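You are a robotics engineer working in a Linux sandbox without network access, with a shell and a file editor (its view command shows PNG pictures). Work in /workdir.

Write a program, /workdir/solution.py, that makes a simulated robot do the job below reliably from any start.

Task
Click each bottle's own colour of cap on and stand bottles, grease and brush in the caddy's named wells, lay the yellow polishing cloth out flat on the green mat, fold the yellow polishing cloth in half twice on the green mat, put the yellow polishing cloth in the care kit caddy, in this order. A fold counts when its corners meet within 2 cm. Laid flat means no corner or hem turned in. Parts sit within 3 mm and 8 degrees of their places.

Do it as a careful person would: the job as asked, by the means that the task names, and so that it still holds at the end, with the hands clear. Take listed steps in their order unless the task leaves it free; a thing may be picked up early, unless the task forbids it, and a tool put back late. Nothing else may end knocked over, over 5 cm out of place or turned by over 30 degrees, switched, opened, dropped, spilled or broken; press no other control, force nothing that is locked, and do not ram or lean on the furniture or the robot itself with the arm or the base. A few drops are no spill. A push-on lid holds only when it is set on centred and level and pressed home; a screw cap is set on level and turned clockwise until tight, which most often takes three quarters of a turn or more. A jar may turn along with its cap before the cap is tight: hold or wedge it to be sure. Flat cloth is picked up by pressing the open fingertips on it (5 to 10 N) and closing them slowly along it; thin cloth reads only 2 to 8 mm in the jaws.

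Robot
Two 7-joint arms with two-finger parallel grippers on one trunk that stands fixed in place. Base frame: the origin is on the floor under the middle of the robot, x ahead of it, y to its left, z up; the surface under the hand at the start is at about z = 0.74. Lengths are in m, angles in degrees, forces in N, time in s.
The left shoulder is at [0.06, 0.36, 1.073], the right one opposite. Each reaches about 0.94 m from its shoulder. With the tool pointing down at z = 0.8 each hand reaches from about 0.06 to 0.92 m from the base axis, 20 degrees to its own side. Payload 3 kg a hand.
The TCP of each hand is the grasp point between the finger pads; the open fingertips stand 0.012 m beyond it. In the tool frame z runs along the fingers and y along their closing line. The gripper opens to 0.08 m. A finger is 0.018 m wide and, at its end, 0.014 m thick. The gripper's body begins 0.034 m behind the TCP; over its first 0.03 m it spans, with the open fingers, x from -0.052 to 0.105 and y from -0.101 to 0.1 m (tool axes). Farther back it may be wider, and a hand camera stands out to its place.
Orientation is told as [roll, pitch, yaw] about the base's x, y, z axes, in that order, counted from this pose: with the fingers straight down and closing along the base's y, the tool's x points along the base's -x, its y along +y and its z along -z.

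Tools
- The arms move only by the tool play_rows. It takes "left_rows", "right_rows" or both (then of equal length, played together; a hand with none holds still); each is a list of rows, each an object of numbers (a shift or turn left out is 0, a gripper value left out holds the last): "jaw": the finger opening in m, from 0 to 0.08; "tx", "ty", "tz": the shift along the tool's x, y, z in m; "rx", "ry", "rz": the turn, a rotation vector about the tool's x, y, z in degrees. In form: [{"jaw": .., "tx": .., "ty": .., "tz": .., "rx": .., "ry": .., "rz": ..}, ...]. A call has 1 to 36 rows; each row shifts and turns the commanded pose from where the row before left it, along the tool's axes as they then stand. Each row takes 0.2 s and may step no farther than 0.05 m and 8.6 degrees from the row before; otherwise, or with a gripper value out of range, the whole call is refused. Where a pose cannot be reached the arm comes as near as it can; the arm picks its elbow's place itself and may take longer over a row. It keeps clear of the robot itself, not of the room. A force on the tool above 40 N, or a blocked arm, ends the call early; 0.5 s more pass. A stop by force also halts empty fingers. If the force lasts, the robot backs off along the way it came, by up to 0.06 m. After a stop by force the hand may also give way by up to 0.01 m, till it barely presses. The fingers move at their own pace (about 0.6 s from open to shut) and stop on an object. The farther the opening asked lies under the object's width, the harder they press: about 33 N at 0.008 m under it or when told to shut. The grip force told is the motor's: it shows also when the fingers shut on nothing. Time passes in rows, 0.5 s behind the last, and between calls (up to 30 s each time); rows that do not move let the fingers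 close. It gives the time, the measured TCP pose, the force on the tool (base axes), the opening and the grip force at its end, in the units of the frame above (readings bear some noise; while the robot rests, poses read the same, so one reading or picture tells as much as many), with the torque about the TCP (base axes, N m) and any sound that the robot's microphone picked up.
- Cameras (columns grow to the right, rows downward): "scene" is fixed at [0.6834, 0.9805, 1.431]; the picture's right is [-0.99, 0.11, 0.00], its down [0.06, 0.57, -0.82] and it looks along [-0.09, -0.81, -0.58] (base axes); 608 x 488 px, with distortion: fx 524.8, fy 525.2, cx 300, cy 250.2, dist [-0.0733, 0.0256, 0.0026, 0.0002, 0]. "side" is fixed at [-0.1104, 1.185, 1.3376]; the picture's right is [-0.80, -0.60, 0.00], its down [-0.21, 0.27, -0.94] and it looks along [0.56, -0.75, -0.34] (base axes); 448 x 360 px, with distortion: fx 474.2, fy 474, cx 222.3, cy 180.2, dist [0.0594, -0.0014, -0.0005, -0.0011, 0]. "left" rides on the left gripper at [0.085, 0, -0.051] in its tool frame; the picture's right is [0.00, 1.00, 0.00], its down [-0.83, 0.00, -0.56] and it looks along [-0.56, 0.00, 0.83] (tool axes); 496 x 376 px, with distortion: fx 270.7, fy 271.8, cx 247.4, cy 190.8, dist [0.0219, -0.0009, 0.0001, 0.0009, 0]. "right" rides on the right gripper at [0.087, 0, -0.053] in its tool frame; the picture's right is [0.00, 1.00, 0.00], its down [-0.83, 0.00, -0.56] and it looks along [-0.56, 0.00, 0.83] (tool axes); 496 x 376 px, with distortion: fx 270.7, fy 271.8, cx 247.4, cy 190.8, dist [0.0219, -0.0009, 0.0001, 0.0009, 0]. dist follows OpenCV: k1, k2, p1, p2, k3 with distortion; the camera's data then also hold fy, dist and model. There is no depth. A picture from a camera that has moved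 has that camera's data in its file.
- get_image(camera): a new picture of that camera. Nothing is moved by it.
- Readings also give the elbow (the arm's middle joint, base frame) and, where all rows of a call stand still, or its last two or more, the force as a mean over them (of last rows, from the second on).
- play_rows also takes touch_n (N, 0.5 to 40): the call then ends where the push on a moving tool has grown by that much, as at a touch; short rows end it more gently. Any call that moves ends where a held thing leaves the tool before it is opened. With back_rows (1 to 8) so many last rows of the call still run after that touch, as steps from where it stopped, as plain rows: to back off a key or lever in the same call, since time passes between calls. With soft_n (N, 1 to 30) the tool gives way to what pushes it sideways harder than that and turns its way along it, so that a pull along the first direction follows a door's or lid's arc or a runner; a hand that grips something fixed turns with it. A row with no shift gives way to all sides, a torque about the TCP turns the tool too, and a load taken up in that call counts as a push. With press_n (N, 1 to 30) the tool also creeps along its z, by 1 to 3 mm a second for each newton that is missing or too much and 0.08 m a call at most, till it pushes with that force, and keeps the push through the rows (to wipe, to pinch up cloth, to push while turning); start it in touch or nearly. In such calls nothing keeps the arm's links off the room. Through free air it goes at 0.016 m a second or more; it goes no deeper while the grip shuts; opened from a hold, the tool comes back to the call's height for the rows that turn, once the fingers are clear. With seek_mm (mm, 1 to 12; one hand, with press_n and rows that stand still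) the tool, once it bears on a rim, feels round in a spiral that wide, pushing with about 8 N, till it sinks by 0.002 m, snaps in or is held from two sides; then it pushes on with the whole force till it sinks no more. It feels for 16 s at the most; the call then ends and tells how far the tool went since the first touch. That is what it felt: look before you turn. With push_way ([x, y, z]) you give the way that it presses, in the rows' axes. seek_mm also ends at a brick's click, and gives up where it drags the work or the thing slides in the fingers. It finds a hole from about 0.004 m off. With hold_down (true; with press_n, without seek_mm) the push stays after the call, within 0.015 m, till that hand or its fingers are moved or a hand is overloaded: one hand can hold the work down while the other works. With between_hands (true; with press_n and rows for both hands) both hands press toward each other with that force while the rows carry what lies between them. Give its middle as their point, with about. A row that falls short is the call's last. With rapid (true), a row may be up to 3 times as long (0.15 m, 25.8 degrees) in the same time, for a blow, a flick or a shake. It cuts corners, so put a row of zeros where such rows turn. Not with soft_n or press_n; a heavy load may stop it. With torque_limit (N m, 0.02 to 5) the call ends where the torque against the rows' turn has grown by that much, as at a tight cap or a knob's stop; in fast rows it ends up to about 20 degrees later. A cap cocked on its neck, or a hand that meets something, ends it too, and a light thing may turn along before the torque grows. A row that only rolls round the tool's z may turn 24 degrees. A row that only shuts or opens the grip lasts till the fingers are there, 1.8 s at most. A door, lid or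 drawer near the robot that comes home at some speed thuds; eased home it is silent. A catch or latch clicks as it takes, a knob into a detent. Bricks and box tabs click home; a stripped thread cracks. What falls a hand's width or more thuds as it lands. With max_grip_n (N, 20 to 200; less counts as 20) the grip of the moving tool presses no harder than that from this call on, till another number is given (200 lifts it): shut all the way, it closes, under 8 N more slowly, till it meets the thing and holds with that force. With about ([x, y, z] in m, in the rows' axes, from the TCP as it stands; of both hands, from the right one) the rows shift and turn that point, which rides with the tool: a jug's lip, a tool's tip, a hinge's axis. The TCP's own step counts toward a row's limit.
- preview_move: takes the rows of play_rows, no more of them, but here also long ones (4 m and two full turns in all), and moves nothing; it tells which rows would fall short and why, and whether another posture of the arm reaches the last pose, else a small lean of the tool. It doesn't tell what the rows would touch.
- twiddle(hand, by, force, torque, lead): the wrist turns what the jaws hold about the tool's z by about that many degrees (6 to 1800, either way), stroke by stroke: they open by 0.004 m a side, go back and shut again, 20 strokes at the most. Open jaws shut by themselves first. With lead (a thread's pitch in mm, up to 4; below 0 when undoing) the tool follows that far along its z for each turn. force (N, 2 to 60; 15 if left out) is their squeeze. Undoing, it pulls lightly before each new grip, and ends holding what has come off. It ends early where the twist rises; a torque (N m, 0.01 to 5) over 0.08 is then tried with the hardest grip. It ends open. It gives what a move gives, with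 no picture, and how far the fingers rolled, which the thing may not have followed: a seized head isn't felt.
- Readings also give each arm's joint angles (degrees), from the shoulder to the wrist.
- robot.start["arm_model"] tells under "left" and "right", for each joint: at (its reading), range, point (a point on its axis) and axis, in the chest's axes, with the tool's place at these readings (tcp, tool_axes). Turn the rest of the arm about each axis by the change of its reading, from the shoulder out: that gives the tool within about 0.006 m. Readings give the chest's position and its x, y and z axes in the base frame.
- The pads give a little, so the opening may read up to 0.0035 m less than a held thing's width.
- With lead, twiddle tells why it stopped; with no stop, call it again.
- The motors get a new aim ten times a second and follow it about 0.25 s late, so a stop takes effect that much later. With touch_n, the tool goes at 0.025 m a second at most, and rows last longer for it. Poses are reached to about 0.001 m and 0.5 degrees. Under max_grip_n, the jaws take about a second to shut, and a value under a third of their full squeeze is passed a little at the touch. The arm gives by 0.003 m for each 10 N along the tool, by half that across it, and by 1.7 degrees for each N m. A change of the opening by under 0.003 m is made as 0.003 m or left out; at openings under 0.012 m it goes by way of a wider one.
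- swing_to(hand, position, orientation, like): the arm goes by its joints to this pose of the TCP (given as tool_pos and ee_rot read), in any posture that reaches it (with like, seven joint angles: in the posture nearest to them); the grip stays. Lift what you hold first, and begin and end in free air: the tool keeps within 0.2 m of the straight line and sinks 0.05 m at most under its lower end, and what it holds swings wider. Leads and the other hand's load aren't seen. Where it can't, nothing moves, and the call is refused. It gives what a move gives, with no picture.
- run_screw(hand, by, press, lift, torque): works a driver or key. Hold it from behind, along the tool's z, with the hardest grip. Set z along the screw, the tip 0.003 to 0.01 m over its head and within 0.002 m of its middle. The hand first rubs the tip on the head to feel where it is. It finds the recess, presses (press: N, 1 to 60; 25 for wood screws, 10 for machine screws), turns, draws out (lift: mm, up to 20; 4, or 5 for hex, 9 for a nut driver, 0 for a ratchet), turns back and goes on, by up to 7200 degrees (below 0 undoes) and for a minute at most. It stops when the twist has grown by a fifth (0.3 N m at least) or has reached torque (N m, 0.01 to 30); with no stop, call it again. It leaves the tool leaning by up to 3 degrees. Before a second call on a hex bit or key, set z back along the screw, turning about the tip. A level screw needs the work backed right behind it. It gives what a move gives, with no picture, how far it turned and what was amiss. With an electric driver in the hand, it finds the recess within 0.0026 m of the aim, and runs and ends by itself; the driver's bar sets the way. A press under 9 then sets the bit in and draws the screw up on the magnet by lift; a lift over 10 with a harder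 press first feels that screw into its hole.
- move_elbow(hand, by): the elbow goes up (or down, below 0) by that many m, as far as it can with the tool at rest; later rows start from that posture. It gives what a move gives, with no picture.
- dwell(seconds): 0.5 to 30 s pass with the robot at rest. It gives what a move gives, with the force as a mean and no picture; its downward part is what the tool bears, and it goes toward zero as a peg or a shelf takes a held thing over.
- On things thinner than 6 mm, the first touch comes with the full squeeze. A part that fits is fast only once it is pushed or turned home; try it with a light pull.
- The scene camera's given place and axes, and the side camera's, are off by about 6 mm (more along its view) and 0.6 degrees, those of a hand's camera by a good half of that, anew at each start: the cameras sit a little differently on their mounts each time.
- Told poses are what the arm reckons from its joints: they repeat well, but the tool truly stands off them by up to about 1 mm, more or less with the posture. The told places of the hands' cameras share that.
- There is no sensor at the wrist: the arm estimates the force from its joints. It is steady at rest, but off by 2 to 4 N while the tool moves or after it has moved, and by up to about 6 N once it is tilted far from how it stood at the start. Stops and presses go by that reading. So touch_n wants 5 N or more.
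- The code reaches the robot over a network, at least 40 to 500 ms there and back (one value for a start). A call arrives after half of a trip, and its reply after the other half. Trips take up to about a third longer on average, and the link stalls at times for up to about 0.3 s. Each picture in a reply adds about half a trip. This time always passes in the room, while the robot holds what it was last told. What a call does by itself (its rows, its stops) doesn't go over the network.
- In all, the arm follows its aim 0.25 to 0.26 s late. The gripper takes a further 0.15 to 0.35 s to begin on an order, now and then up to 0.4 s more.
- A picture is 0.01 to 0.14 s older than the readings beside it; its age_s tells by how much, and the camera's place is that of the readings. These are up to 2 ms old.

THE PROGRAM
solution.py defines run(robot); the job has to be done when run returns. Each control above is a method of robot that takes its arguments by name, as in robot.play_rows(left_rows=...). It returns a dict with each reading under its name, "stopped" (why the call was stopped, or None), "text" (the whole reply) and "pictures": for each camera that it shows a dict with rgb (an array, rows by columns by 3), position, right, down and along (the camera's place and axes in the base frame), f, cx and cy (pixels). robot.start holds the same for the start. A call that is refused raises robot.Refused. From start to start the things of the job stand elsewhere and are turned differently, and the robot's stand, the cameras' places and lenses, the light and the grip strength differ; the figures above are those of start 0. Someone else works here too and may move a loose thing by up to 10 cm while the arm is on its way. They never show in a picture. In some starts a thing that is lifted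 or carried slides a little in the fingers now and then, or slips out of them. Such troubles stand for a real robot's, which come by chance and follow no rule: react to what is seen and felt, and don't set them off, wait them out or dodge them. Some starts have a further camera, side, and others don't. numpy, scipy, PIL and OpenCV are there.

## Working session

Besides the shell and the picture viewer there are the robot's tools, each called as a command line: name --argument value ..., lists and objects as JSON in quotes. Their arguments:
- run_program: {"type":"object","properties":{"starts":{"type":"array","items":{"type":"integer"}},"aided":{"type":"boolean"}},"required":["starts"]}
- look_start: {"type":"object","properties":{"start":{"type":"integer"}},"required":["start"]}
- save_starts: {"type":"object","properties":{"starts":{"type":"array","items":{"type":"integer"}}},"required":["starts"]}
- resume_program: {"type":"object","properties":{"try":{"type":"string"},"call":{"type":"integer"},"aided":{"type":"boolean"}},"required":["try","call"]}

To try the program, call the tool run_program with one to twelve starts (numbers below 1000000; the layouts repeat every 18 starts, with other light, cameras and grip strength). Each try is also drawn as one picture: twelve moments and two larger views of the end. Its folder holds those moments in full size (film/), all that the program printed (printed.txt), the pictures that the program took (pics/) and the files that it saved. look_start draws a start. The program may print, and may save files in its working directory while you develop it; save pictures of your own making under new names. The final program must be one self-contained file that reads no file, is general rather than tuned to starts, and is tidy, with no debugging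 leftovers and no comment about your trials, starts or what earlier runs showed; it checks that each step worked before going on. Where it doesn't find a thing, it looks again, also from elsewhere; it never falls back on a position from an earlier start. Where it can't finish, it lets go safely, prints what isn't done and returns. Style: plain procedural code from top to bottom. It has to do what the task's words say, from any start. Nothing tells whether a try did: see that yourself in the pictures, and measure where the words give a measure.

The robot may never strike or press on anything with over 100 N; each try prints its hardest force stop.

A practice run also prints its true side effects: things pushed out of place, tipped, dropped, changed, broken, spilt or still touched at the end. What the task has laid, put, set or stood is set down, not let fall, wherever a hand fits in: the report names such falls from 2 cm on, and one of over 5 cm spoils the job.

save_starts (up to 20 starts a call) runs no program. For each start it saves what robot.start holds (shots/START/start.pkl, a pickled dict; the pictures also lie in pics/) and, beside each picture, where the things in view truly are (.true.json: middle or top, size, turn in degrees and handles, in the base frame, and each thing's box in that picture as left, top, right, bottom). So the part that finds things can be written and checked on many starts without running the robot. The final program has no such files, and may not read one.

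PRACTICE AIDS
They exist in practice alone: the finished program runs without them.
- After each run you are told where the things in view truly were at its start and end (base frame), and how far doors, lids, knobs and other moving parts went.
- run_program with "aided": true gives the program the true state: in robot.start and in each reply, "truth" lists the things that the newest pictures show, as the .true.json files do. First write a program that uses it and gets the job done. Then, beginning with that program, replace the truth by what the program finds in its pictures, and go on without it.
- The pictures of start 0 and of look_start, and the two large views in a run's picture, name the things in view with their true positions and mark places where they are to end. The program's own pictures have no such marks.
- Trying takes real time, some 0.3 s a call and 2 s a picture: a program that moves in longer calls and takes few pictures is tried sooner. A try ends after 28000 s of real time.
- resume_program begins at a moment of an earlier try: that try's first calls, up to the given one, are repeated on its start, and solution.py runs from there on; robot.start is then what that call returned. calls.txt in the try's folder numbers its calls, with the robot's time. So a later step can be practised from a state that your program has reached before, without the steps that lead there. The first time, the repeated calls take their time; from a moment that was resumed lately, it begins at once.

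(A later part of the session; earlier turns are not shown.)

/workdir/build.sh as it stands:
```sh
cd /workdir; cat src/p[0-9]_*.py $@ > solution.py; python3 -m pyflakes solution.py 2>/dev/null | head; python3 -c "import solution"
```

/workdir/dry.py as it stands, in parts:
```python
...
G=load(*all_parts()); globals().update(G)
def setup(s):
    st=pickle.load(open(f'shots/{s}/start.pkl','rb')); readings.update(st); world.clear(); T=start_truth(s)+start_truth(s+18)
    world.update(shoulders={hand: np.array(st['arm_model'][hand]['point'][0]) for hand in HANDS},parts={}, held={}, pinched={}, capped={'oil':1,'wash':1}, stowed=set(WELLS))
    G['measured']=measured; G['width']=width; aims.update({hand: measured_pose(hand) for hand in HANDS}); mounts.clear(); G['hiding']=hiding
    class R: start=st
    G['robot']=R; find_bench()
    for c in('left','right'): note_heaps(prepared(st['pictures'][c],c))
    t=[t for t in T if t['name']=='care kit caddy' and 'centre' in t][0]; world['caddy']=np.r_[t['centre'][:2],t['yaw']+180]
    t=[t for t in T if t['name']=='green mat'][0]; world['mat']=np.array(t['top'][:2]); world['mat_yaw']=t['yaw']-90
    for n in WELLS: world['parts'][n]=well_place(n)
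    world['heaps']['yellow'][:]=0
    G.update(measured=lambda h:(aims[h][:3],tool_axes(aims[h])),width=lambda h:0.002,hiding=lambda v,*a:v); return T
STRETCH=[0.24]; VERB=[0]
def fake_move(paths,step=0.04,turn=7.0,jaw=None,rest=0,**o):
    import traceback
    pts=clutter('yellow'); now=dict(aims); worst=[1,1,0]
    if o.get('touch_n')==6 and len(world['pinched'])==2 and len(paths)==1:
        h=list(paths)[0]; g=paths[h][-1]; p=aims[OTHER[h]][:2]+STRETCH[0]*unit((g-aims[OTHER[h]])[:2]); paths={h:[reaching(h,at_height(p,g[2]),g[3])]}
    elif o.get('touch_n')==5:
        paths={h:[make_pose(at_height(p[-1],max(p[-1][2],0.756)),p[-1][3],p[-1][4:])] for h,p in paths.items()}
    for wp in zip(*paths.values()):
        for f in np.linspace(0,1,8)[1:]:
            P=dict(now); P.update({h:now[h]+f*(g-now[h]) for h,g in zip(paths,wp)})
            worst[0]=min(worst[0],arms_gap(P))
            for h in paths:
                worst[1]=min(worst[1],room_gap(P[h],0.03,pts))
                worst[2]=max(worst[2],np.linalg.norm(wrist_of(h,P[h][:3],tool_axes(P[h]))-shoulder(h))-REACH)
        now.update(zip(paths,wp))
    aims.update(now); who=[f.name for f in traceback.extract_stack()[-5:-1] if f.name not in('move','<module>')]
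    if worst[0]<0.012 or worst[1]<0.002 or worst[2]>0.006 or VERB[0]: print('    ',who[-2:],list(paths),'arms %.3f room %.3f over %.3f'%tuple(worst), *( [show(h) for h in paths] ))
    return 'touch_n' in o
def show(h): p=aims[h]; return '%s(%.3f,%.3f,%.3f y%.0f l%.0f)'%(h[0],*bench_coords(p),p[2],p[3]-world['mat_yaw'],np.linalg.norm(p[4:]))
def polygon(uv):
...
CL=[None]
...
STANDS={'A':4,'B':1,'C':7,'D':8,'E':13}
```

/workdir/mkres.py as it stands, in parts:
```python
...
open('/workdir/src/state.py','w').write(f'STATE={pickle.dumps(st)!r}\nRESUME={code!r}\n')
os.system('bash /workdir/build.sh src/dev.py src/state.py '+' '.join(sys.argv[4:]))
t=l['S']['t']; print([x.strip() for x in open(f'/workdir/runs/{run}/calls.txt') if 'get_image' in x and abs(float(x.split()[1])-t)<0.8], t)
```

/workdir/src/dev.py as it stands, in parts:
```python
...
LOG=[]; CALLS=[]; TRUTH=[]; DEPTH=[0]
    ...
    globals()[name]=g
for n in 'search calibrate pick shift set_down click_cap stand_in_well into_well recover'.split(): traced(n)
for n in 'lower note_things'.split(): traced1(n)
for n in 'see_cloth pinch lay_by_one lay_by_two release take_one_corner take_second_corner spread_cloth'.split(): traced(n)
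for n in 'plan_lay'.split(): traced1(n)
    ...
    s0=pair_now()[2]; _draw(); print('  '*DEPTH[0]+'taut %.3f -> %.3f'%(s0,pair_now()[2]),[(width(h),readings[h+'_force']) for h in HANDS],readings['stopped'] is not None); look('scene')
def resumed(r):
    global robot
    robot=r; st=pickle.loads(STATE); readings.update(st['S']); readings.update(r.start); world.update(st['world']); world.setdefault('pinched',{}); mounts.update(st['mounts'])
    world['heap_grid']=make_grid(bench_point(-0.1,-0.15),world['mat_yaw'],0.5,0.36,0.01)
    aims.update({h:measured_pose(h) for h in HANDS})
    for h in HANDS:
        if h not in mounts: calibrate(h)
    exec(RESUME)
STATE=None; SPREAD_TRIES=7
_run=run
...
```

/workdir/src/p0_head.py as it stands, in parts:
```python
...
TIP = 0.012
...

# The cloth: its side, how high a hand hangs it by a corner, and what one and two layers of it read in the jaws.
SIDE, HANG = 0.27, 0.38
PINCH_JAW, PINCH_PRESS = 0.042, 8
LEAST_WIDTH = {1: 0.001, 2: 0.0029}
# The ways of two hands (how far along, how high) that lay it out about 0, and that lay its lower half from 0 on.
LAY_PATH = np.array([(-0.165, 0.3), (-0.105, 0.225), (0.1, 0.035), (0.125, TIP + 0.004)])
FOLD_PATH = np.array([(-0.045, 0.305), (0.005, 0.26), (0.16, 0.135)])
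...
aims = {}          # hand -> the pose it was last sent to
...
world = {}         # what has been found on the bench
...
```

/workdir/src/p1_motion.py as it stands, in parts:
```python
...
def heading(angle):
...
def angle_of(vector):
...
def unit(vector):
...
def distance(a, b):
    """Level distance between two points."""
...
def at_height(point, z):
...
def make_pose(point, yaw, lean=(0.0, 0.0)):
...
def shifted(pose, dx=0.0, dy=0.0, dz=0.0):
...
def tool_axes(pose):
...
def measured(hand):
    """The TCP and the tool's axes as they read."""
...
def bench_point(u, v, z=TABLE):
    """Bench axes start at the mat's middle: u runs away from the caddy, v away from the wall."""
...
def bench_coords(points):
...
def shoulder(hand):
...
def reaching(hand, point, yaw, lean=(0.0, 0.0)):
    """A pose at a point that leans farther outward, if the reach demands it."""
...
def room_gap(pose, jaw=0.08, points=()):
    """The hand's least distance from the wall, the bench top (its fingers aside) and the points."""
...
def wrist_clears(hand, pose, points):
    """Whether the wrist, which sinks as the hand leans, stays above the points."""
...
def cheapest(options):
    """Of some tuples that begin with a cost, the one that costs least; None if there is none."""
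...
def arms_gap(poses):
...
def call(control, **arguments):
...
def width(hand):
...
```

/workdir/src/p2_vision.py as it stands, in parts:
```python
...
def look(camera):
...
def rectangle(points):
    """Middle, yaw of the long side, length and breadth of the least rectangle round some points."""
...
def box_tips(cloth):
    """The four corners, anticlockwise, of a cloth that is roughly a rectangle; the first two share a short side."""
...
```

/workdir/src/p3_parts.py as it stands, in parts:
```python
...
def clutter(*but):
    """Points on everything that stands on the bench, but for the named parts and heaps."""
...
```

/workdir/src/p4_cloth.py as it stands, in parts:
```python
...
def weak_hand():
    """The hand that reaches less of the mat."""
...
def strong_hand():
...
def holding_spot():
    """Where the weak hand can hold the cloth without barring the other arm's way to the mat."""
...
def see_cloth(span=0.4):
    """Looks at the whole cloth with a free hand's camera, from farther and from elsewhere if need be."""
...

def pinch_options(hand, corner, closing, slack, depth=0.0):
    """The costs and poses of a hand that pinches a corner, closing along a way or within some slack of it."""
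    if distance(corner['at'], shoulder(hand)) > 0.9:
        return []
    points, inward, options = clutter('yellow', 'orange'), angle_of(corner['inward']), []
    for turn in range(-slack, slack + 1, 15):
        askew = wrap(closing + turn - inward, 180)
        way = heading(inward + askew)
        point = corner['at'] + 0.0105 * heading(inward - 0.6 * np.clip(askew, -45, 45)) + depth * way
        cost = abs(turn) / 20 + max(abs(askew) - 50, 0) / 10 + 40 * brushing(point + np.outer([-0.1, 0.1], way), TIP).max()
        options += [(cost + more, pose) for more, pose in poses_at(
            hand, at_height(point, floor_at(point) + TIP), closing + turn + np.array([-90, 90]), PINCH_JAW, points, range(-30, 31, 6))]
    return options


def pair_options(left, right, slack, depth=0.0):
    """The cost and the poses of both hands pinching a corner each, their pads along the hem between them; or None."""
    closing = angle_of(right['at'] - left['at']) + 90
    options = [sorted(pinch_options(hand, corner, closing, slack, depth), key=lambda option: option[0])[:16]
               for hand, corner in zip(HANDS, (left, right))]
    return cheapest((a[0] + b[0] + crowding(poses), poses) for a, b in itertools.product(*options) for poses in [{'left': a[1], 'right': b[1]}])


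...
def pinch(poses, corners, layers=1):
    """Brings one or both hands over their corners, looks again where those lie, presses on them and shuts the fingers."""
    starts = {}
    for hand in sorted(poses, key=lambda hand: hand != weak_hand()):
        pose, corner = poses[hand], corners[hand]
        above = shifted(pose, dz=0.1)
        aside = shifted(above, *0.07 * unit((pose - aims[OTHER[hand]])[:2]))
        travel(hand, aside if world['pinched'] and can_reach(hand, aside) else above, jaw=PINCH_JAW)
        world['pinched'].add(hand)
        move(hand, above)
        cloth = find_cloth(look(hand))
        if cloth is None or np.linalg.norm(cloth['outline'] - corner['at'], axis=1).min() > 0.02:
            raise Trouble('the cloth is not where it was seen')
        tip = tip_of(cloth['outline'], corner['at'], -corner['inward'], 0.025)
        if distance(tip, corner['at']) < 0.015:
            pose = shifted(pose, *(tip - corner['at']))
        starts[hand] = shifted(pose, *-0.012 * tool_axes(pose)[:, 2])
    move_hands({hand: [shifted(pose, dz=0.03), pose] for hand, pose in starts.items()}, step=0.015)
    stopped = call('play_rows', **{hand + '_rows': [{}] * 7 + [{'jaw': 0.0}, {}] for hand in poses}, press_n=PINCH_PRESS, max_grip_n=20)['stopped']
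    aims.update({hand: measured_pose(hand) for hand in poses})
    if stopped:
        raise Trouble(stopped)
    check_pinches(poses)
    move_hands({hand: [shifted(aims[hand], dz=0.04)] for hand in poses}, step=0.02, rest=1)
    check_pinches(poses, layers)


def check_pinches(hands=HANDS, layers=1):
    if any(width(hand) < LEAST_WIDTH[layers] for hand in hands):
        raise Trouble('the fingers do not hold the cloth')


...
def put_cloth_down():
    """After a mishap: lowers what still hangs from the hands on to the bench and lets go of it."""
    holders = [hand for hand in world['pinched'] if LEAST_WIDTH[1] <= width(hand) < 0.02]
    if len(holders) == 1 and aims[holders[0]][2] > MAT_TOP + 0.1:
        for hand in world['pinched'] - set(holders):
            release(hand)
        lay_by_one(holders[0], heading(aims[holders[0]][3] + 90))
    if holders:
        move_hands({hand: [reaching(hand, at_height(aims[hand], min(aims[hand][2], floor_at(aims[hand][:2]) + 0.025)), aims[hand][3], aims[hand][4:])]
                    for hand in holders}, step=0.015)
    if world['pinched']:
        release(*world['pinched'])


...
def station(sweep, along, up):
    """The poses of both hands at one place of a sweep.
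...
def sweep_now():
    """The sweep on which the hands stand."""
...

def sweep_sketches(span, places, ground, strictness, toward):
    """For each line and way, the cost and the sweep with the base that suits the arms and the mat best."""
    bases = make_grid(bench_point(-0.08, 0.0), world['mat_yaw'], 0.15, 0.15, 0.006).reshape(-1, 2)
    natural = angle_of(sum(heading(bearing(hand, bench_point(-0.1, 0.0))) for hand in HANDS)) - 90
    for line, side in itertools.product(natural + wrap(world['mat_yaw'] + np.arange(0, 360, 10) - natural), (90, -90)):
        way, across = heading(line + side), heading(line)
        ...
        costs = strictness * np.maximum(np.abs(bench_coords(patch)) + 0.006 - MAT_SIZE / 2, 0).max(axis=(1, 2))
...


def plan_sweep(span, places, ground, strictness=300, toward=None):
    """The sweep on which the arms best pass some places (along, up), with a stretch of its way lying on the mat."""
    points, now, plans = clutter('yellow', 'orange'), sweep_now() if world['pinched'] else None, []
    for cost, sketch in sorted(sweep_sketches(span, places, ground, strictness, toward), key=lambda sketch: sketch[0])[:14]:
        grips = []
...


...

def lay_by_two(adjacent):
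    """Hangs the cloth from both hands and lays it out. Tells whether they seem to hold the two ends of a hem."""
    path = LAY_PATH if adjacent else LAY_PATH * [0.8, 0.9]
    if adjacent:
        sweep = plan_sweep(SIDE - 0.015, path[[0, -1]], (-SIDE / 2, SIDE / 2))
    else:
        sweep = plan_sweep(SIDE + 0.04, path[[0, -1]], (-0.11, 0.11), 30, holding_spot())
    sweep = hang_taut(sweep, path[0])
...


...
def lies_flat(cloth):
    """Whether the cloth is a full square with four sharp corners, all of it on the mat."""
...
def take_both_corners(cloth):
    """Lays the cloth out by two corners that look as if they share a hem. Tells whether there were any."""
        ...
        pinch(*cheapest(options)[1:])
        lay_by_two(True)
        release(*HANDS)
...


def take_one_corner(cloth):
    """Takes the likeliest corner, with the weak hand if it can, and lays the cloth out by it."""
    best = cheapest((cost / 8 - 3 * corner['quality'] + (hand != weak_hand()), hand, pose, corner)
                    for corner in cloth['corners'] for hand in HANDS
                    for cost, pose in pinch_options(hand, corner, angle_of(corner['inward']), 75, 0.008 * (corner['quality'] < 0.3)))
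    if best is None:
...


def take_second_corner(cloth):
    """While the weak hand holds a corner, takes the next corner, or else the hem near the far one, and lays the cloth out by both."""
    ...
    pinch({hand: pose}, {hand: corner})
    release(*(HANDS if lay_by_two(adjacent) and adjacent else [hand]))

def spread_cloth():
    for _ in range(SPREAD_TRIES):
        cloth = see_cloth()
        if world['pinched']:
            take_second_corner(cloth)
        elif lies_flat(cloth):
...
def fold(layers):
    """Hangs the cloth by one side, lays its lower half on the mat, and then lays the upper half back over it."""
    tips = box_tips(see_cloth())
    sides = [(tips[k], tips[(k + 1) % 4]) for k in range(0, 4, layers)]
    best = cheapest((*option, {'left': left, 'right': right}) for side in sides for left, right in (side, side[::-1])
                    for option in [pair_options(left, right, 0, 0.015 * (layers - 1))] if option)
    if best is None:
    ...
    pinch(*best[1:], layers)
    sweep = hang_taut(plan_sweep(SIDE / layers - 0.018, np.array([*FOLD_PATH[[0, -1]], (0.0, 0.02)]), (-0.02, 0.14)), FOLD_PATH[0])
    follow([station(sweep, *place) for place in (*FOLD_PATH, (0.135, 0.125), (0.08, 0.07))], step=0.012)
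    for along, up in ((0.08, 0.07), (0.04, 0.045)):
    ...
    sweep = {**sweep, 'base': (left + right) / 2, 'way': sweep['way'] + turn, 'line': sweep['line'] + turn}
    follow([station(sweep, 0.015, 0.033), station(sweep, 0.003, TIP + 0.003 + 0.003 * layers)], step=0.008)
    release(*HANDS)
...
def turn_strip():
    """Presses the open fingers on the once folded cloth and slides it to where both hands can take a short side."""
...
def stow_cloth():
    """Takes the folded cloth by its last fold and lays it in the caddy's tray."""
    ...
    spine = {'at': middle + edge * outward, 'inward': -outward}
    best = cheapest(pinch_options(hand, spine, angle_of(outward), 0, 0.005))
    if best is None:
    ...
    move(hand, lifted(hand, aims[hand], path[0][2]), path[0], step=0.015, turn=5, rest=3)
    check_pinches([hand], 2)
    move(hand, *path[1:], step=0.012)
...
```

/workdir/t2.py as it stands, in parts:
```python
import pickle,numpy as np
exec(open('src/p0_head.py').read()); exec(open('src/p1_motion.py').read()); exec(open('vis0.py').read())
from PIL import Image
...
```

```bash
cd /workdir && sed -i "s/pinched={}, capped/pinched=set(), leading=[], capped/" dry.py && python3 - <<'E'
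s=open('/workdir/dry.py').read()
s=s.replace("if o.get('touch_n')==6 and len(world['pinched'])==2","if o.get('touch_n')==5 and len(world['pinched'])==2")
s=s.replace("paths={h:[reaching(h,at_height(p,g[2]),g[3])]}","paths={h:[make_pose(at_height(p,g[2]),g[3],g[4:])]}")
s=s.replace("pts=clutter('yellow');","pts=clutter('yellow','orange');")
s=s.replace("worst[1]=min(worst[1],room_gap(P[h],0.03,pts))","worst[1]=min(worst[1],room_gap(P[h],0.03,pts),1 if wrist_clears(h,P[h],pts) else -1)")
s=s.replace("width=lambda h:0.002,hiding=lambda v,*a:v); return T","width=lambda h:0.0035,hiding=lambda v,*a:v); return T")
s+='''
def fake_call(control,**a):
    if a.get('press_n'):
        for h in HANDS:
            if h+'_rows' in a: aims[h]=shifted(aims[h],*0.01*tool_axes(aims[h])[:,2])
    return {'stopped':None}
_mp=G['measured_pose']
def arm(): G.update(call=fake_call,measured_pose=lambda h:aims[h],search=lambda *a:None)
'''
s=s.replace("G['measured']=measured;","G['measured_pose']=measured_pose; G['measured']=measured;")
open('/workdir/dry.py','w').write(s)
E
cat > t22.py <<'E'
from dry import *
import sys
def sw(s): return 'base %s way %.0f line %.0f span %.3f L%s R%s'%(bench_coords(s['base']).round(3),s['way']-world['mat_yaw'],s['line']-world['mat_yaw'],s['span'],s['left'],s['right'])
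_ps=G['plan_sweep']; LAST=[None]
def ps(*a,**k):
    t=time.time(); r=_ps(*a,**k); LAST[0]=r; print('     plan',sw(r),'gap %.3f'%min(arms_gap(station(r,*p)) for p in a[1]),'lean',[round(max(np.linalg.norm(station(r,*p)[h][4:]) for p in a[1])) for h in HANDS],'%.1fs'%(time.time()-t)); return r
G['plan_sweep']=ps
_p=G['pinch']
def pn(*a): _p(*a); print('     pinch',[show(h) for h in a[0]])
G['pinch']=pn
G['lower_corner']=lambda h,s,al: s['base']+(s['span']/2+0.009)*heading(s['line'])*(1 if h=='right' else -1)
def rect(s,a,b,w):
    P=[bench_coords(s['base']+x*heading(s['way'])+y*heading(s['way']+90)) for x,y in((a,-w),(b,-w),(b,w),(a,w))]; world['cloth']=bench_point(*np.mean(P,0))[:2]; return polygon(P)
for n in sys.argv[1]:
    setup(STANDS[n]); arm(); print('==',n,weak_hand()); t0=time.time()
    try:
        world['cloth']=bench_point(-0.42,-0.3)[:2]
        CL[0]=polygon([(-0.424,-0.441),(-0.36,-0.36),(-0.369,-0.22),(-0.414,-0.199),(-0.479,-0.278)])
        take_one_corner(see_cloth()); print('  laid',show('left'),show('right'),list(world['pinched']))
        if not world['pinched']:
            a=bench_coords(holding_spot()); m=bench_coords(world['cloth']); d=unit(m-a); e=np.array([-d[1],d[0]])
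            CL[0]=polygon([a,a+0.26*d-0.07*e,a+0.33*d,a+0.26*d+0.07*e]); c=cheapest((distance(c['at'],bench_point(*(a+0.33*d))),c) for c in CL[0]['corners'])[1]
            for k in CL[0]['corners']: k['quality']=1.0*(k is c)
            take_one_corner(see_cloth()); print('  laid',show('left'),show('right'),list(world['pinched']))
        if not world['pinched']:
            a=bench_coords(holding_spot()); m=bench_coords(world['cloth']); d=unit(m-a); e=np.array([-d[1],d[0]])
            CL[0]=polygon([a,a+0.26*d-0.07*e,a+0.33*d,a+0.26*d+0.07*e])
            for k in CL[0]['corners']: k['quality']=1.0
            take_one_corner(see_cloth()); print('  laid',show('left'),show('right'),list(world['pinched']))
        a=bench_coords(aims[weak_hand()]); m=bench_coords(world['cloth']); d=unit(m-a); e=np.array([-d[1],d[0]])
        CL[0]=polygon([a,a+0.26*d-0.07*e,a+0.35*d,a+0.26*d+0.07*e]); STRETCH[0]=0.31
        for c in CL[0]['corners']: c['quality']*=0.2
        take_second_corner(see_cloth()); print('  two',show('left'),show('right'),list(world['pinched']))
        a=bench_coords(aims[weak_hand()]); b=bench_coords(aims[OTHER[weak_hand()]]); d=unit(b-a); e=unit(bench_coords(world['cloth'])-(a+b)/2)
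        P=[a,a+0.2*d+0.17*e,a+0.31*d+0.01*e]
        CL[0]=polygon(P if d[0]*e[1]-d[1]*e[0]>0 else P[::-1]); STRETCH[0]=0.26
        take_second_corner(see_cloth()); print('  two',list(world['pinched']))
        CL[0]=rect(LAST[0],-0.135,0.135,0.135); print('  relay',take_both_corners(see_cloth()))
        CL[0]=rect(LAST[0],-0.135,0.135,0.135); print('  fold1',lies_flat(CL[0])); fold(1)
        CL[0]=rect(LAST[0],-0.0,0.135,0.135); print('  turn'); turn_strip(); print('    ',show(strong_hand()))
        CL[0]=rect(LAST[0],-0.02,0.25,0.0675); STRETCH[0]=0.117; print('  fold2'); fold(2)
        CL[0]=rect(LAST[0],-0.0,0.135,0.0675); print('  stow'); stow_cloth(); print('    ',show(strong_hand()))
    except Trouble as e: print('  TROUBLE',e)
    print('  time',round(time.time()-t0,1))
E
python3 t22.py BCE
```

```text
== B right
     pinch ['r(-0.413,-0.209,0.794 y28 l0)']
  laid l(-0.183,0.522,1.100 y15 l0) r(-0.240,-0.115,0.832 y165 l0) ['right']
     pinch ['l(-0.064,0.107,0.796 y-82 l0)']
     plan base [-0.056  0.024] way -80 line -170 span 0.310 L[0. 0.] R[360.   0.] gap 0.053 lean [0, 3] 0.8s
  two l(0.104,-0.049,0.900 y-170 l0) r(-0.191,-0.101,0.756 y190 l3) ['right']
     pinch ['l(0.072,0.018,0.796 y-45 l0)']
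     plan base [-0.056  0.024] way -80 line -170 span 0.310 L[180.   0.] R[360.   0.] gap 0.053 lean [0, 3] 0.8s
  two ['right']
     pinch ['l(0.044,0.175,0.794 y10 l0)', 'r(-0.202,0.132,0.797 y10 l12)']
     plan base [-0.074  0.018] way -270 line -180 span 0.255 L[180.   0.] R[180.  12.] gap 0.058 lean [6, 12] 1.1s
  relay True
  fold1 True
     pinch ['l(-0.206,0.143,0.796 y-90 l0)', 'r(-0.206,-0.107,0.796 y-90 l0)']
     plan base [-0.074  0.108] way -80 line -170 span 0.252 L[0. 0.] R[180.   0.] gap 0.052 lean [0, 9] 1.3s
  turn
     plan base [-0.14  -0.102] way -270 line -180 span 0.117 L[ 0. 18.] R[180.  18.] gap 0.050 lean [18, 18] 1.2s
     l(-0.140,0.013,0.814 y0 l0)
  fold2
     pinch ['l(-0.082,-0.104,0.798 y-180 l18)', 'r(-0.198,-0.104,0.797 y-0 l12)']
     plan base [-0.14  -0.006] way -90 line -180 span 0.117 L[ 0. 24.] R[180.  12.] gap 0.048 lean [24, 12] 1.3s
  stow
     pinch ['l(-0.140,-0.126,0.796 y-0 l0)']
     l(-0.473,0.052,0.900 y-90 l0)
  time 10.5
== C right
     pinch ['r(-0.413,-0.209,0.794 y28 l0)']
  laid l(-0.233,0.523,1.100 y15 l0) r(-0.240,-0.115,0.850 y173 l1) ['right']
     pinch ['l(-0.097,0.128,0.796 y-74 l0)']
     plan base [-0.104  0.012] way -80 line -170 span 0.310 L[0. 0.] R[360.   0.] gap 0.058 lean [0, 4] 0.8s
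  two l(0.056,-0.061,0.900 y-170 l0) r(-0.239,-0.113,0.756 y190 l4) ['right']
     pinch ['l(0.016,0.015,0.796 y-45 l0)']
     plan base [-0.104  0.012] way -80 line -170 span 0.310 L[180.   0.] R[360.   6.] gap 0.072 lean [0, 6] 0.8s
  two ['right']
     pinch ['l(-0.004,0.163,0.794 y10 l0)', 'r(-0.250,0.120,0.795 y10 l12)']
     plan base [-0.074  0.018] way -90 line -180 span 0.255 L[180.   0.] R[180.  12.] gap 0.050 lean [5, 28] 1.0s
  relay True
  fold1 True
     pinch ['l(0.051,-0.114,0.797 y0 l12)', 'r(-0.200,-0.114,0.798 y-0 l18)']
     plan base [-0.074  0.066] way -90 line -180 span 0.252 L[180.   0.] R[180.  18.] gap 0.051 lean [0, 23] 1.2s
  turn
     plan base [-0.146 -0.12 ] way -270 line -180 span 0.117 L[ 0. 18.] R[180.  18.] gap 0.043 lean [18, 18] 1.2s
     l(-0.146,-0.005,0.814 y-0 l0)
  fold2
     pinch ['l(-0.088,-0.122,0.797 y-180 l12)', 'r(-0.204,-0.122,0.798 y-0 l18)']
     plan base [-0.146 -0.12 ] way -270 line -180 span 0.117 L[ 0. 18.] R[180.  18.] gap 0.043 lean [18, 18] 1.3s
     ['fold', 'follow'] ['left', 'right'] arms 0.046 room 0.002 over 0.000 l(-0.097,-0.117,0.763 y-180 l18) r(-0.204,-0.117,0.763 y0 l18)
  stow
     pinch ['l(-0.138,-0.000,0.796 y-0 l0)']
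     l(-0.418,0.107,0.900 y0 l0)
  time 10.0
== E left
     ['pinch', 'travel'] ['left'] arms -0.000 room 0.043 over 0.000 l(-0.407,-0.207,0.853 y-227 l12)
     pinch ['l(-0.408,-0.207,0.795 y-227 l12)']
     ['take_one_corner', 'lay_by_one'] ['left'] arms -0.016 room 0.037 over 0.000 l(0.035,0.120,1.172 y-153 l35)
  laid l(-0.240,0.115,0.782 y-153 l0) r(-0.450,-0.328,1.100 y-30 l0) ['left']
     pinch ['r(0.029,0.054,0.797 y50 l12)']
     plan base [-0.092 -0.   ] way -160 line -70 span 0.310 L[0. 0.] R[0. 0.] gap 0.141 lean [0, 7] 0.9s
  two l(-0.239,0.111,0.756 y-70 l0) r(-0.136,-0.170,0.900 y-70 l0) ['left']
     pinch ['r(-0.069,-0.117,0.796 y55 l0)']
     plan base [-0.092 -0.   ] way -160 line -70 span 0.310 L[0. 0.] R[180.   0.] gap 0.162 lean [0, 7] 0.9s
  two ['left']
     pinch ['l(-0.011,0.163,0.795 y-70 l6)', 'r(0.074,-0.072,0.798 y110 l18)']
     plan base [-0.056 -0.   ] way 10 line -80 span 0.255 L[0. 6.] R[180.   0.] gap 0.149 lean [27, 7] 0.9s
  relay True
  fold1 True
     pinch ['l(-0.207,0.100,0.796 y-80 l0)', 'r(-0.164,-0.146,0.796 y-80 l0)']
     plan base [-0.17  -0.006] way 10 line -80 span 0.252 L[0. 0.] R[0. 0.] gap 0.084 lean [0, 0] 1.3s
  turn
     plan base [-0.194  0.084] way -0 line -90 span 0.117 L[ 0. 12.] R[180.  12.] gap 0.042 lean [12, 12] 1.2s
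     r(-0.079,0.084,0.814 y90 l0)
  fold2
     pinch ['l(-0.196,0.142,0.797 y-90 l12)', 'r(-0.196,0.026,0.797 y90 l12)']
     plan base [-0.194  0.084] way -0 line -90 span 0.117 L[ 0. 12.] R[180.  12.] gap 0.042 lean [12, 12] 1.2s
  stow
     pinch ['r(-0.074,0.084,0.796 y90 l0)']
     r(-0.418,0.106,0.900 y180 l0)
  time 9.9
```

```bash
cd /workdir && python3 - <<'E'
p='src/p4_cloth.py'; s=open(p).read()
s=s.replace("""    best = cheapest((cost / 8 - 3 * corner['quality'] + (hand != weak_hand()), hand, pose, corner)
                    for corner in cloth['corners'] for hand in HANDS
""","""    hands = [hand for hand in HANDS if distance(cloth['middle'], shoulder(OTHER[hand])) > 0.45]
    best = cheapest((cost / 8 - 3 * corner['quality'] + (hand != weak_hand()), hand, pose, corner)
                    for corner in cloth['corners'] for hand in hands or HANDS
""")
open(p,'w').write(s)
p='src/dev.py'; s=open(p).read()
a=s.index("for n in 'see_cloth pinch"); b=s.index("def resumed")
s=s[:a]+'''for n in 'take_one_corner take_second_corner take_both_corners fold turn_strip stow_cloth'.split(): traced0(n)
def bc(p): return np.round([*bench_coords(p),p[2]-MAT_TOP],3).tolist()
def true_cloth():
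    t=[t for t in TRUTH if t['name']=='yellow polishing cloth']
    return (np.array(t[0]['own_corners']),t[0]['lies_open']) if t else (None,None)
def say(*a): print('  '*DEPTH[0]+'C|',*a)
_see=see_cloth
def see_cloth(*a):
    cl=_see(*a); C,o=true_cloth()
    if C is not None:
        ids=lambda p:min((round(distance(p,c)*1000),k) for k,c in enumerate(C))
        r=rectangle(cl['outline'])
        say('see #%d t%.0f open %.2f area %.2f box %.3fx%.3f'%(len(LOG)-1,readings['t'],o,cl['area']/SIDE**2,r[2],r[3]),'gaps',[round(1000*float(np.linalg.norm(a-b))) for a,b in itertools.combinations(C,2)],
            'corners',' '.join('q%.2f:%s'%(c['quality'],'%d@%d'%ids(c['at'])[::-1] if ids(c['at'])[0]<20 else '-') for c in cl['corners'] if c['quality']>0.1 or ids(c['at'])[0]<10))
    return cl
_see0=_see
def held(tag):
    look('scene'); C,o=true_cloth()
    if C is not None: say(tag,'#%d'%(len(LOG)-1),*['%s w%.1f c%d@%d'%(h[0],1000*width(h),*min((round(1000*np.linalg.norm(c-measured(h)[0])),k) for k,c in enumerate(C))[::-1]) for h in sorted(world['pinched'])])
_pinch=pinch
def pinch(*a,**k):
    try: return _pinch(*a,**k)
    finally: held('pinch')
_hang=hang_taut
def hang_taut(*a):
    s0=sweep_now()['span']; s=_hang(*a); held('taut %.3f -> %.3f base %s way %.0f line %.0f L%s R%s'%(s0,s['span']+0.01,bench_coords(s['base']).round(3),s['way']-world['mat_yaw'],s['line']-world['mat_yaw'],s['left'],s['right'])); return s
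_low=lower_corner
def lower_corner(hand,sweep,along):
    p=_low(hand,sweep,along); C,_=true_cloth(); ax=np.array([heading(sweep['way']),heading(sweep['line'])])
    if C is not None: say('lower',hand,along,'#%d'%(len(LOG)-1),'seen',(ax@(p-sweep['base'])).round(3),'true',[(np.r_[ax@(c[:2]-sweep['base']),c[2]-MAT_TOP]).round(3).tolist() for c in C if distance(c,p)<0.04 and c[2]<MAT_TOP+0.028])
    return p
'''+s[b:]
s=s.replace("for n in 'search calibrate","""def traced0(name):
    f=globals()[name]
    def g(*a,**k):
        print('  '*DEPTH[0]+'C|',name); DEPTH[0]+=1
        try: return f(*a,**k)
        finally: DEPTH[0]-=1
    globals()[name]=g
for n in 'search calibrate""",1)
s=s.replace("world.setdefault('pinched',{})","world['pinched']=set(world['pinched']); world.setdefault('leading',[])")
s=s.replace("SPREAD_TRIES=7","SPREAD_TRIES=10")
open(p,'w').write(s)
E
python3 mkres.py 026_start1 12 "world['cloth']=bench_point(-0.07,-0.04)[:2]; turn_strip(); fold(2); stow_cloth(); see_cloth(0.3)"
```

```text
['373 829.4 s get_image', '374 829.7 s get_image'] 829.1
```

resume_program --try "026_start1" --call 373 --aided true

```text
start 1: the program ran to its end; ended at 926 s after 45 calls; force stops 0; side effects: polish cloth is still touched; picture: runs/032_start1/film.png
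truly, at the start (base frame, m): oil bottle middle [0.608, 0.11, 0.784], turned -133.0 degrees; wash bottle middle [0.654, 0.0, 0.789], turned 94.0 degrees; grease tub middle [0.544, 0.149, 0.759], turned -122.0 degrees; chain brush middle [0.477, 0.229, 0.758], turned -60.0 degrees; bottle cap middle [0.408, 0.288, 0.75], turned -146.0 degrees; bottle cap middle [0.438, 0.323, 0.75], turned 42.0 degrees; yellow polishing cloth middle [0.632, -0.114, 0.755], its own corners [[0.617, -0.138, 0.741], [0.556, -0.068, 0.741], [0.617, -0.172, 0.759], [0.7, -0.228, 0.741]], 28% lying open; green mat top [0.709, 0.38, 0.742], turned 135.0 degrees; care kit caddy top [0.377, 0.121, 0.744], turned -135.0 degrees; care kit caddy middle [0.408, 0.09, 0.751], turned -135.0 degrees; orange t-shirt middle [0.799, 0.089, 0.762], its own corners (two of the hem, then the upper outer ends) [[0.818, 0.141, 0.743], [0.8, 0.082, 0.742], [0.732, 0.11, 0.741], [0.911, 0.039, 0.741]], the middle of its top edge [0.792, 0.032, 0.742], 22% lying open
truly, at the end (base frame, m): oil bottle middle [0.524, 0.071, 0.788], turned -133.0 degrees; wash bottle middle [0.493, 0.039, 0.793], turned 104.0 degrees; grease tub middle [0.46, 0.007, 0.763], turned -92.0 degrees; chain brush middle [0.429, -0.026, 0.762], turned -135.0 degrees; bottle cap middle [0.524, 0.071, 0.826], turned -167.0 degrees; bottle cap middle [0.493, 0.039, 0.836], turned 12.0 degrees; yellow polishing cloth middle [0.653, 0.268, 0.754], its own corners [[0.697, 0.347, 0.753], [0.672, 0.35, 0.744], [0.646, 0.356, 0.754], [0.671, 0.345, 0.746]], 25% lying open; green mat top [0.709, 0.38, 0.742], turned 135.0 degrees; care kit caddy top [0.377, 0.121, 0.744], turned -135.0 degrees; orange t-shirt middle [0.799, 0.089,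 0.762], its own corners (two of the hem, then the upper outer ends) [[0.818, 0.141, 0.743], [0.8, 0.082, 0.742], [0.732, 0.11, 0.741], [0.911, 0.039, 0.741]], the middle of its top edge [0.792, 0.032, 0.742], 22% lying open; care kit caddy middle [0.408, 0.09, 0.751], turned -135.0 degrees
)
                ~~~~~~^^^^^^^^
  File "solution.py", line 1208, in pinch
    check_pinches(poses, layers)
    ~~~~~~~~~~~~~^^^^^^^^^^^^^^^
  File "solution.py", line 1213, in check_pinches
    raise Trouble('the fingers do not hold the cloth')
<run_path>.Trouble: the fingers do not hold the cloth
```

```bash
cd /workdir && cat runs/032_start1/out.txt | cut -c1-260 | head -n -3; python3 t23.py 032_start1 0:20 4 0.62
```

```text
C| turn_strip
  C| see #0 t830 open 0.50 area 0.54 box 0.291x0.142 gaps [13, 268, 267, 271, 271, 11] corners q0.87:3@6 q0.85:0@4 q0.37:- q0.31:-
C| fold
  C| see #1 t849 open 0.49 area 0.53 box 0.290x0.140 gaps [13, 268, 269, 270, 271, 10] corners q0.16:- q0.75:3@8 q0.89:0@1 q0.68:-
  C| pinch #4 l w3.8 c2@6 r w9.0 c3@111
  C| taut 0.108 -> 0.126 base [-0.14  -0.006] way -90 line -180 L[ 0. 18.] R[180.  18.] #5 l w3.8 c2@5 r w9.3 c2@123
  C| lower left 0.08 #6 seen [ 0.008 -0.081] true [[0.013, -0.088, 0.01], [-0.002, -0.07, 0.008]]
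  C| lower right 0.08 #7 seen [-0.011  0.04 ] true []
  C| lower left 0.04 #8 seen [-0.008 -0.07 ] true [[0.012, -0.094, 0.01], [-0.005, -0.077, 0.008]]
  C| lower right 0.04 #9 seen [-0.018  0.034] true []
C| stow_cloth
  search (caddy) t 901.1 #10
    note_things (dict) -> (caddy) t 910.3 #11
  C| see #11 t913 open 0.28 area 0.30 box 0.162x0.158 gaps [26, 54, 38, 31, 13, 18] corners q0.51:- q0.69:- q0.21:0@3 q0.22:2@3 q0.78:-
  C| pinch #13 l w2.0 c0@126
Traceback (most recent call last):
  File "solution.py", line 1685, in run
    try: (resumed if STATE else _run)(r)
         ~~~~~~~~~~~~~~~~~~~~~~~~~~~~^^^
  File "solution.py", line 1680, in resumed
    exec(RESUME)
    ~~~~^^^^^^^^
  File "<string>", line 1, in <module>
  File "solution.py", line 1637, in g
    try: return f(*a,**k)
                ~^^^^^^^^
  File "solution.py", line 1504, in stow_cloth
    pinch({hand: best[1]}, {hand: spine}, 2)
    ~~~~~^^^^^^^^^^^^^^^^^^^^^^^^^^^^^^^^^^^
  File "solution.py", line 1663, in pinch
    try: return _pinch(*a,**k)
                ~~~~~~^^^^^^^^
  File "solution.py", line 1208, in pinch
    check_pinches(poses, layers)
    ~~~~~~~~~~~~~^^^^^^^^^^^^^^^
  File "solution.py", line 1213, in check_pinches
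    raise Trouble('the fingers do not hold the cloth')
<run_path>.Trouble: the fingers do not hold the cloth
```

View /workdir/v/a.png

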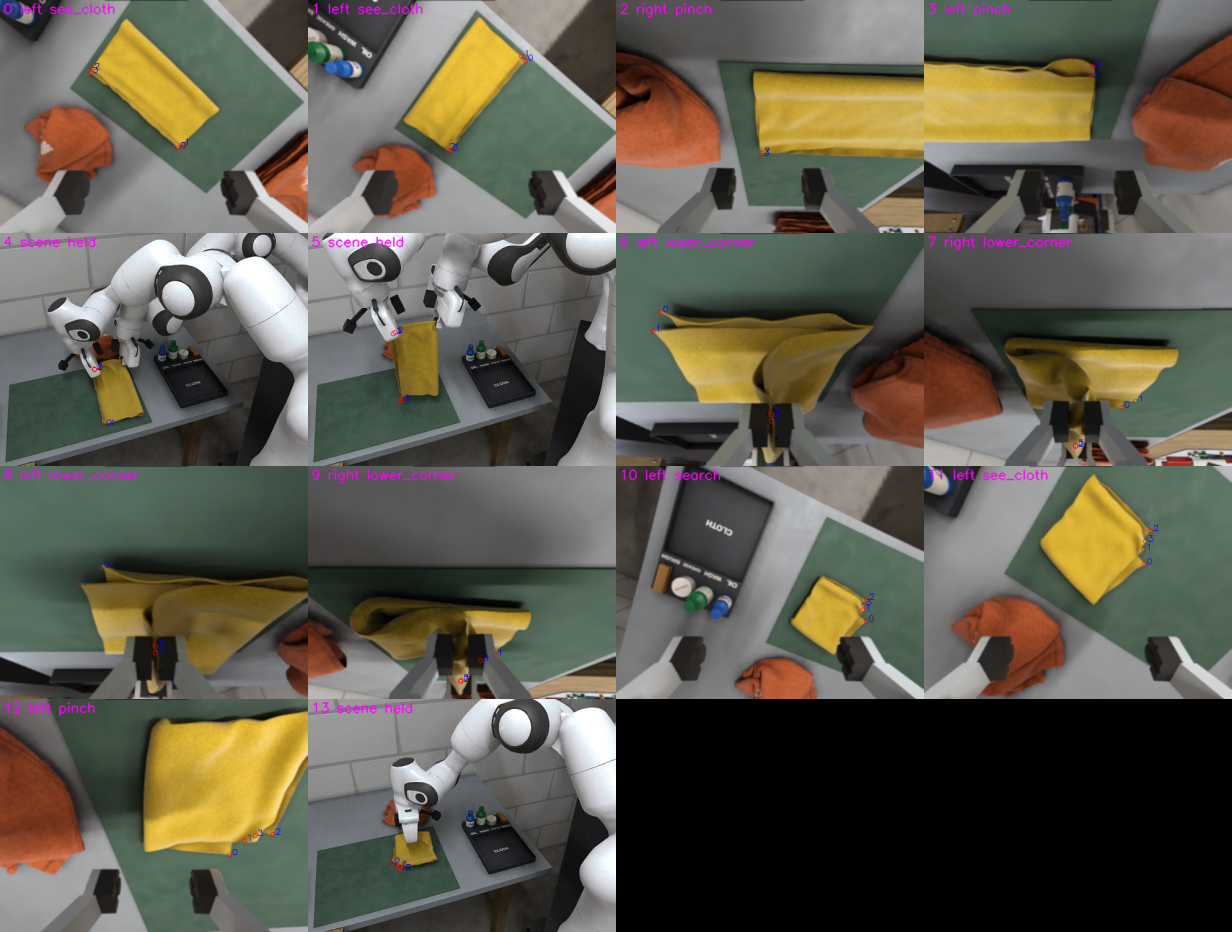

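```bash
cd /workdir && python3 - <<'E'
p='src/p0_head.py'; s=open(p).read()
a=s.index("# The cloth: its side"); b=s.index("# The ways of two hands")
s=s[:a]+'''# The cloth: its side, and how high a hand hangs it by a corner.
SIDE, HANG = 0.27, 0.38
# How so many layers are pinched: the opening, how far in from the edge, the push, and the least that they read in the jaws.
PINCHES = {1: {'jaw': 0.042, 'depth': 0.0, 'press': 8, 'least': 0.001},
           2: {'jaw': 0.044, 'depth': 0.015, 'press': 9, 'least': 0.0029},
           4: {'jaw': 0.06, 'depth': 0.014, 'press': 12, 'least': 0.0029}}
'''+s[b:]
open(p,'w').write(s)
p='src/p4_cloth.py'; s=open(p).read()
def rep(a,b,n=1):
    global s
    assert s.count(a)>=1,a
    s=s.replace(a,b)
rep("def pinch_options(hand, corner, closing, slack, depth=0.0):","def pinch_options(hand, corner, closing, slack, layers=1):")
rep("+ depth * way","+ PINCHES[layers]['depth'] * way")
rep("closing + turn + np.array([-90, 90]), PINCH_JAW, points","closing + turn + np.array([-90, 90]), PINCHES[layers]['jaw'], points")
rep("def pair_options(left, right, slack, depth=0.0):","def pair_options(left, right, slack, layers=1):")
rep("closing, slack, depth), key","closing, slack, layers), key")
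rep("jaw=PINCH_JAW)","jaw=PINCHES[layers]['jaw'])")
rep("""    stopped = call('play_rows', **{hand + '_rows': [{}] * 7 + [{'jaw': 0.0}, {}] for hand in poses}, press_n=PINCH_PRESS, max_grip_n=20)['stopped']
""","""    rows = {hand + '_rows': [{}] * 7 + [{'jaw': 0.0}, {}] for hand in poses}
    stopped = call('play_rows', **rows, press_n=PINCHES[layers]['press'], max_grip_n=20)['stopped']
""")
rep("LEAST_WIDTH[layers]","PINCHES[layers]['least']"); rep("LEAST_WIDTH[1]","PINCHES[1]['least']")
rep("def sweep_sketches(span, places, ground, strictness, toward):","def sweep_sketches(span, places, ground, sides, strictness, toward):")
rep("natural), (90, -90)):","natural), sides):")
rep("def plan_sweep(span, places, ground, strictness=300, toward=None):","def plan_sweep(span, places, ground, sides=(90, -90), strictness=300, toward=None):")
rep("sweep_sketches(span, places, ground, strictness, toward), key","sweep_sketches(span, places, ground, sides, strictness, toward), key")
rep('''def lay_by_two(adjacent):
''','''def cloth_side(cloth):
    """On which side of the line from the left hand to the right one the cloth lay when they took it: 90 or -90."""
    return 90 * np.sign((cloth['middle'] - aims['left'][:2]) @ heading(sweep_now()['line'] + 90))


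def lay_by_two(cloth, adjacent):
''')
rep("(-SIDE / 2, SIDE / 2))","(-SIDE / 2, SIDE / 2), [-cloth_side(cloth)] if 'left' not in world['kept'] else (90, -90))".replace(" if 'left' not in world['kept'] else (90, -90)",""))
rep("(-0.11, 0.11), 30, holding_spot())","(-0.11, 0.11), strictness=30, toward=holding_spot())")
rep("lay_by_two(True)","lay_by_two(cloth, True)"); rep("lay_by_two(adjacent) and","lay_by_two(cloth, adjacent) and")
rep("75, 0.008 * (corner['quality'] < 0.3)))","75, 1 + (corner['quality'] < 0.3)))")
rep("    tips = box_tips(see_cloth())\n","    cloth = see_cloth()\n    tips = box_tips(cloth)\n")
rep("pair_options(left, right, 0, 0.015 * (layers - 1))","pair_options(left, right, 0, layers)")
rep("""    sweep = hang_taut(plan_sweep(SIDE / layers - 0.018, np.array([*FOLD_PATH[[0, -1]], (0.0, 0.02)]), (-0.02, 0.14)), FOLD_PATH[0])
""","""    sweep = plan_sweep(SIDE / layers - 0.018, np.array([*FOLD_PATH[[0, -1]], (0.0, 0.02)]), (-0.02, 0.14), [cloth_side(cloth)])
    sweep = hang_taut(sweep, FOLD_PATH[0])
""")
rep("station(sweep, 0.015, 0.033), station(sweep, 0.003, TIP + 0.003 + 0.003 * layers)]","station(sweep, 0.013 + 0.005 * layers, 0.033), station(sweep, 0.001 + 0.005 * layers, TIP + 0.003 + 0.003 * layers)]")
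rep("angle_of(outward), 0, 0.005))","angle_of(outward), 0, 4))"); rep("pinch({hand: best[1]}, {hand: spine}, 2)","pinch({hand: best[1]}, {hand: spine}, 4)"); rep("check_pinches([hand], 2)","check_pinches([hand], 4)")
open(p,'w').write(s)
E
python3 t22.py AE 2>&1 | grep -v "pinch \["; python3 mkres.py 021_start1 11 "world['cloth']=bench_point(-0.07,0.0)[:2]; fold(1); turn_strip(); fold(2); stow_cloth(); see_cloth(0.3)"
```

```text
== A right
  laid l(-0.183,0.467,1.100 y-15 l0) r(-0.240,-0.115,0.822 y161 l0) ['right']
     plan base [-0.074  0.06 ] way -80 line -170 span 0.310 L[0. 0.] R[360.   0.] gap 0.078 lean [5, 0] 1.0s
  two l(0.086,-0.013,0.900 y-170 l3) r(-0.209,-0.065,0.756 y190 l0) ['right']
     plan base [-0.074  0.06 ] way -80 line -170 span 0.310 L[180.   0.] R[360.   0.] gap 0.075 lean [5, 0] 1.0s
  two ['right']
     plan base [-0.074  0.018] way -270 line -180 span 0.255 L[180.   6.] R[180.   0.] gap 0.048 lean [29, 9] 1.0s
  relay True
  fold1 True
     plan base [-0.074  0.114] way -90 line -180 span 0.252 L[180.   0.] R[180.  12.] gap 0.050 lean [0, 12] 1.3s
  turn
     plan base [-0.14   0.096] way -90 line -180 span 0.117 L[ 0. 18.] R[180.  18.] gap 0.048 lean [18, 18] 1.3s
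     l(-0.140,-0.019,0.814 y-0 l0)
  fold2
     plan base [-0.14  0.12] way -80 line -170 span 0.117 L[ 0. 12.] R[180.  18.] gap 0.049 lean [12, 18] 1.2s
  stow
     l(-0.473,0.052,0.900 y-90 l0)
  time 11.0
== E left
  laid l(-0.330,0.542,1.100 y0 l0) r(-0.240,0.115,0.900 y104 l0) []
  laid l(-0.330,0.542,1.100 y0 l0) r(-0.240,0.115,0.900 y59 l0) []
  laid l(-0.240,0.115,0.782 y-93 l0) r(-0.410,-0.178,1.100 y0 l0) ['left']
     plan base [-0.092 -0.   ] way -160 line -70 span 0.310 L[0. 0.] R[0. 0.] gap 0.141 lean [0, 7] 1.0s
  two l(-0.239,0.111,0.756 y-70 l0) r(-0.136,-0.170,0.900 y-70 l0) ['left']
     plan base [-0.092 -0.   ] way -160 line -70 span 0.310 L[0. 0.] R[180.   0.] gap 0.162 lean [0, 7] 1.0s
  two ['left']
     plan base [-0.056 -0.   ] way 10 line -80 span 0.255 L[0. 6.] R[180.   0.] gap 0.149 lean [27, 7] 0.9s
  relay True
  fold1 True
     plan base [-0.17  -0.006] way 10 line -80 span 0.252 L[0. 0.] R[0. 0.] gap 0.084 lean [0, 0] 1.4s
  turn
     plan base [-0.194  0.084] way -0 line -90 span 0.117 L[ 0. 12.] R[180.  12.] gap 0.042 lean [12, 12] 1.4s
     r(-0.079,0.084,0.814 y90 l0)
  fold2
     plan base [-0.194  0.084] way -0 line -90 span 0.117 L[ 0. 12.] R[180.  12.] gap 0.042 lean [12, 12] 1.3s
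  stow
     r(-0.418,0.106,0.900 y180 l0)
  time 11.6
['341 767.0 s get_image', '342 767.4 s get_image'] 766.8
```

resume_program --try "021_start1" --call 342 --aided true

```text
start 1: the program ran to its end; ended at 858 s after 41 calls; force stops 0; side effects: none; picture: runs/033_start1/film.png
truly, at the start (base frame, m): oil bottle middle [0.608, 0.11, 0.784], turned -133.0 degrees; wash bottle middle [0.654, 0.0, 0.789], turned 94.0 degrees; grease tub middle [0.544, 0.149, 0.759], turned -122.0 degrees; chain brush middle [0.477, 0.229, 0.758], turned -60.0 degrees; bottle cap middle [0.408, 0.288, 0.75], turned -146.0 degrees; bottle cap middle [0.438, 0.323, 0.75], turned 42.0 degrees; yellow polishing cloth middle [0.632, -0.114, 0.755], its own corners [[0.617, -0.138, 0.741], [0.556, -0.068, 0.741], [0.617, -0.172, 0.759], [0.7, -0.228, 0.741]], 28% lying open; green mat top [0.709, 0.38, 0.742], turned 135.0 degrees; care kit caddy top [0.377, 0.121, 0.744], turned -135.0 degrees; care kit caddy middle [0.408, 0.09, 0.751], turned -135.0 degrees; orange t-shirt middle [0.799, 0.089, 0.762], its own corners (two of the hem, then the upper outer ends) [[0.818, 0.141, 0.743], [0.8, 0.082, 0.742], [0.732, 0.11, 0.741], [0.911, 0.039, 0.741]], the middle of its top edge [0.792, 0.032, 0.742], 22% lying open
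truly, at the end (base frame, m): oil bottle middle [0.524, 0.071, 0.788], turned -133.0 degrees; wash bottle middle [0.493, 0.039, 0.793], turned 104.0 degrees; grease tub middle [0.46, 0.007, 0.763], turned -92.0 degrees; chain brush middle [0.429, -0.026, 0.762], turned -135.0 degrees; bottle cap middle [0.524, 0.071, 0.826], turned -167.0 degrees; bottle cap middle [0.493, 0.039, 0.836], turned 12.0 degrees; yellow polishing cloth middle [0.599, 0.285, 0.747], its own corners [[0.559, 0.429, 0.753], [0.539, 0.427, 0.75], [0.734, 0.234, 0.757], [0.737, 0.227, 0.754]], 50% lying open; green mat top [0.709, 0.38, 0.742], turned 135.0 degrees; care kit caddy top [0.377, 0.121, 0.744], turned -135.0 degrees; care kit caddy middle [0.408, 0.09, 0.751], turned -135.0 degrees; orange t-shirt middle [0.799, 0.089, 0.762], its own corners (two of the hem, then the upper outer ends) [[0.818, 0.141, 0.743], [0.8, 0.082, 0.742], [0.732, 0.11, 0.741], [0.911, 0.039, 0.741]], the middle of its top edge [0.792, 0.032, 0.742], 22% lying open
[1:], layers)
    ~~~~~^^^^^^^^^^^^^^^^^^^
  File "solution.py", line 1673, in pinch
    try: return _pinch(*a,**k)
                ~~~~~~^^^^^^^^
  File "solution.py", line 1198, in pinch
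    raise Trouble('the cloth is not where it was seen')
<run_path>.Trouble: the cloth is not where it was seen
```

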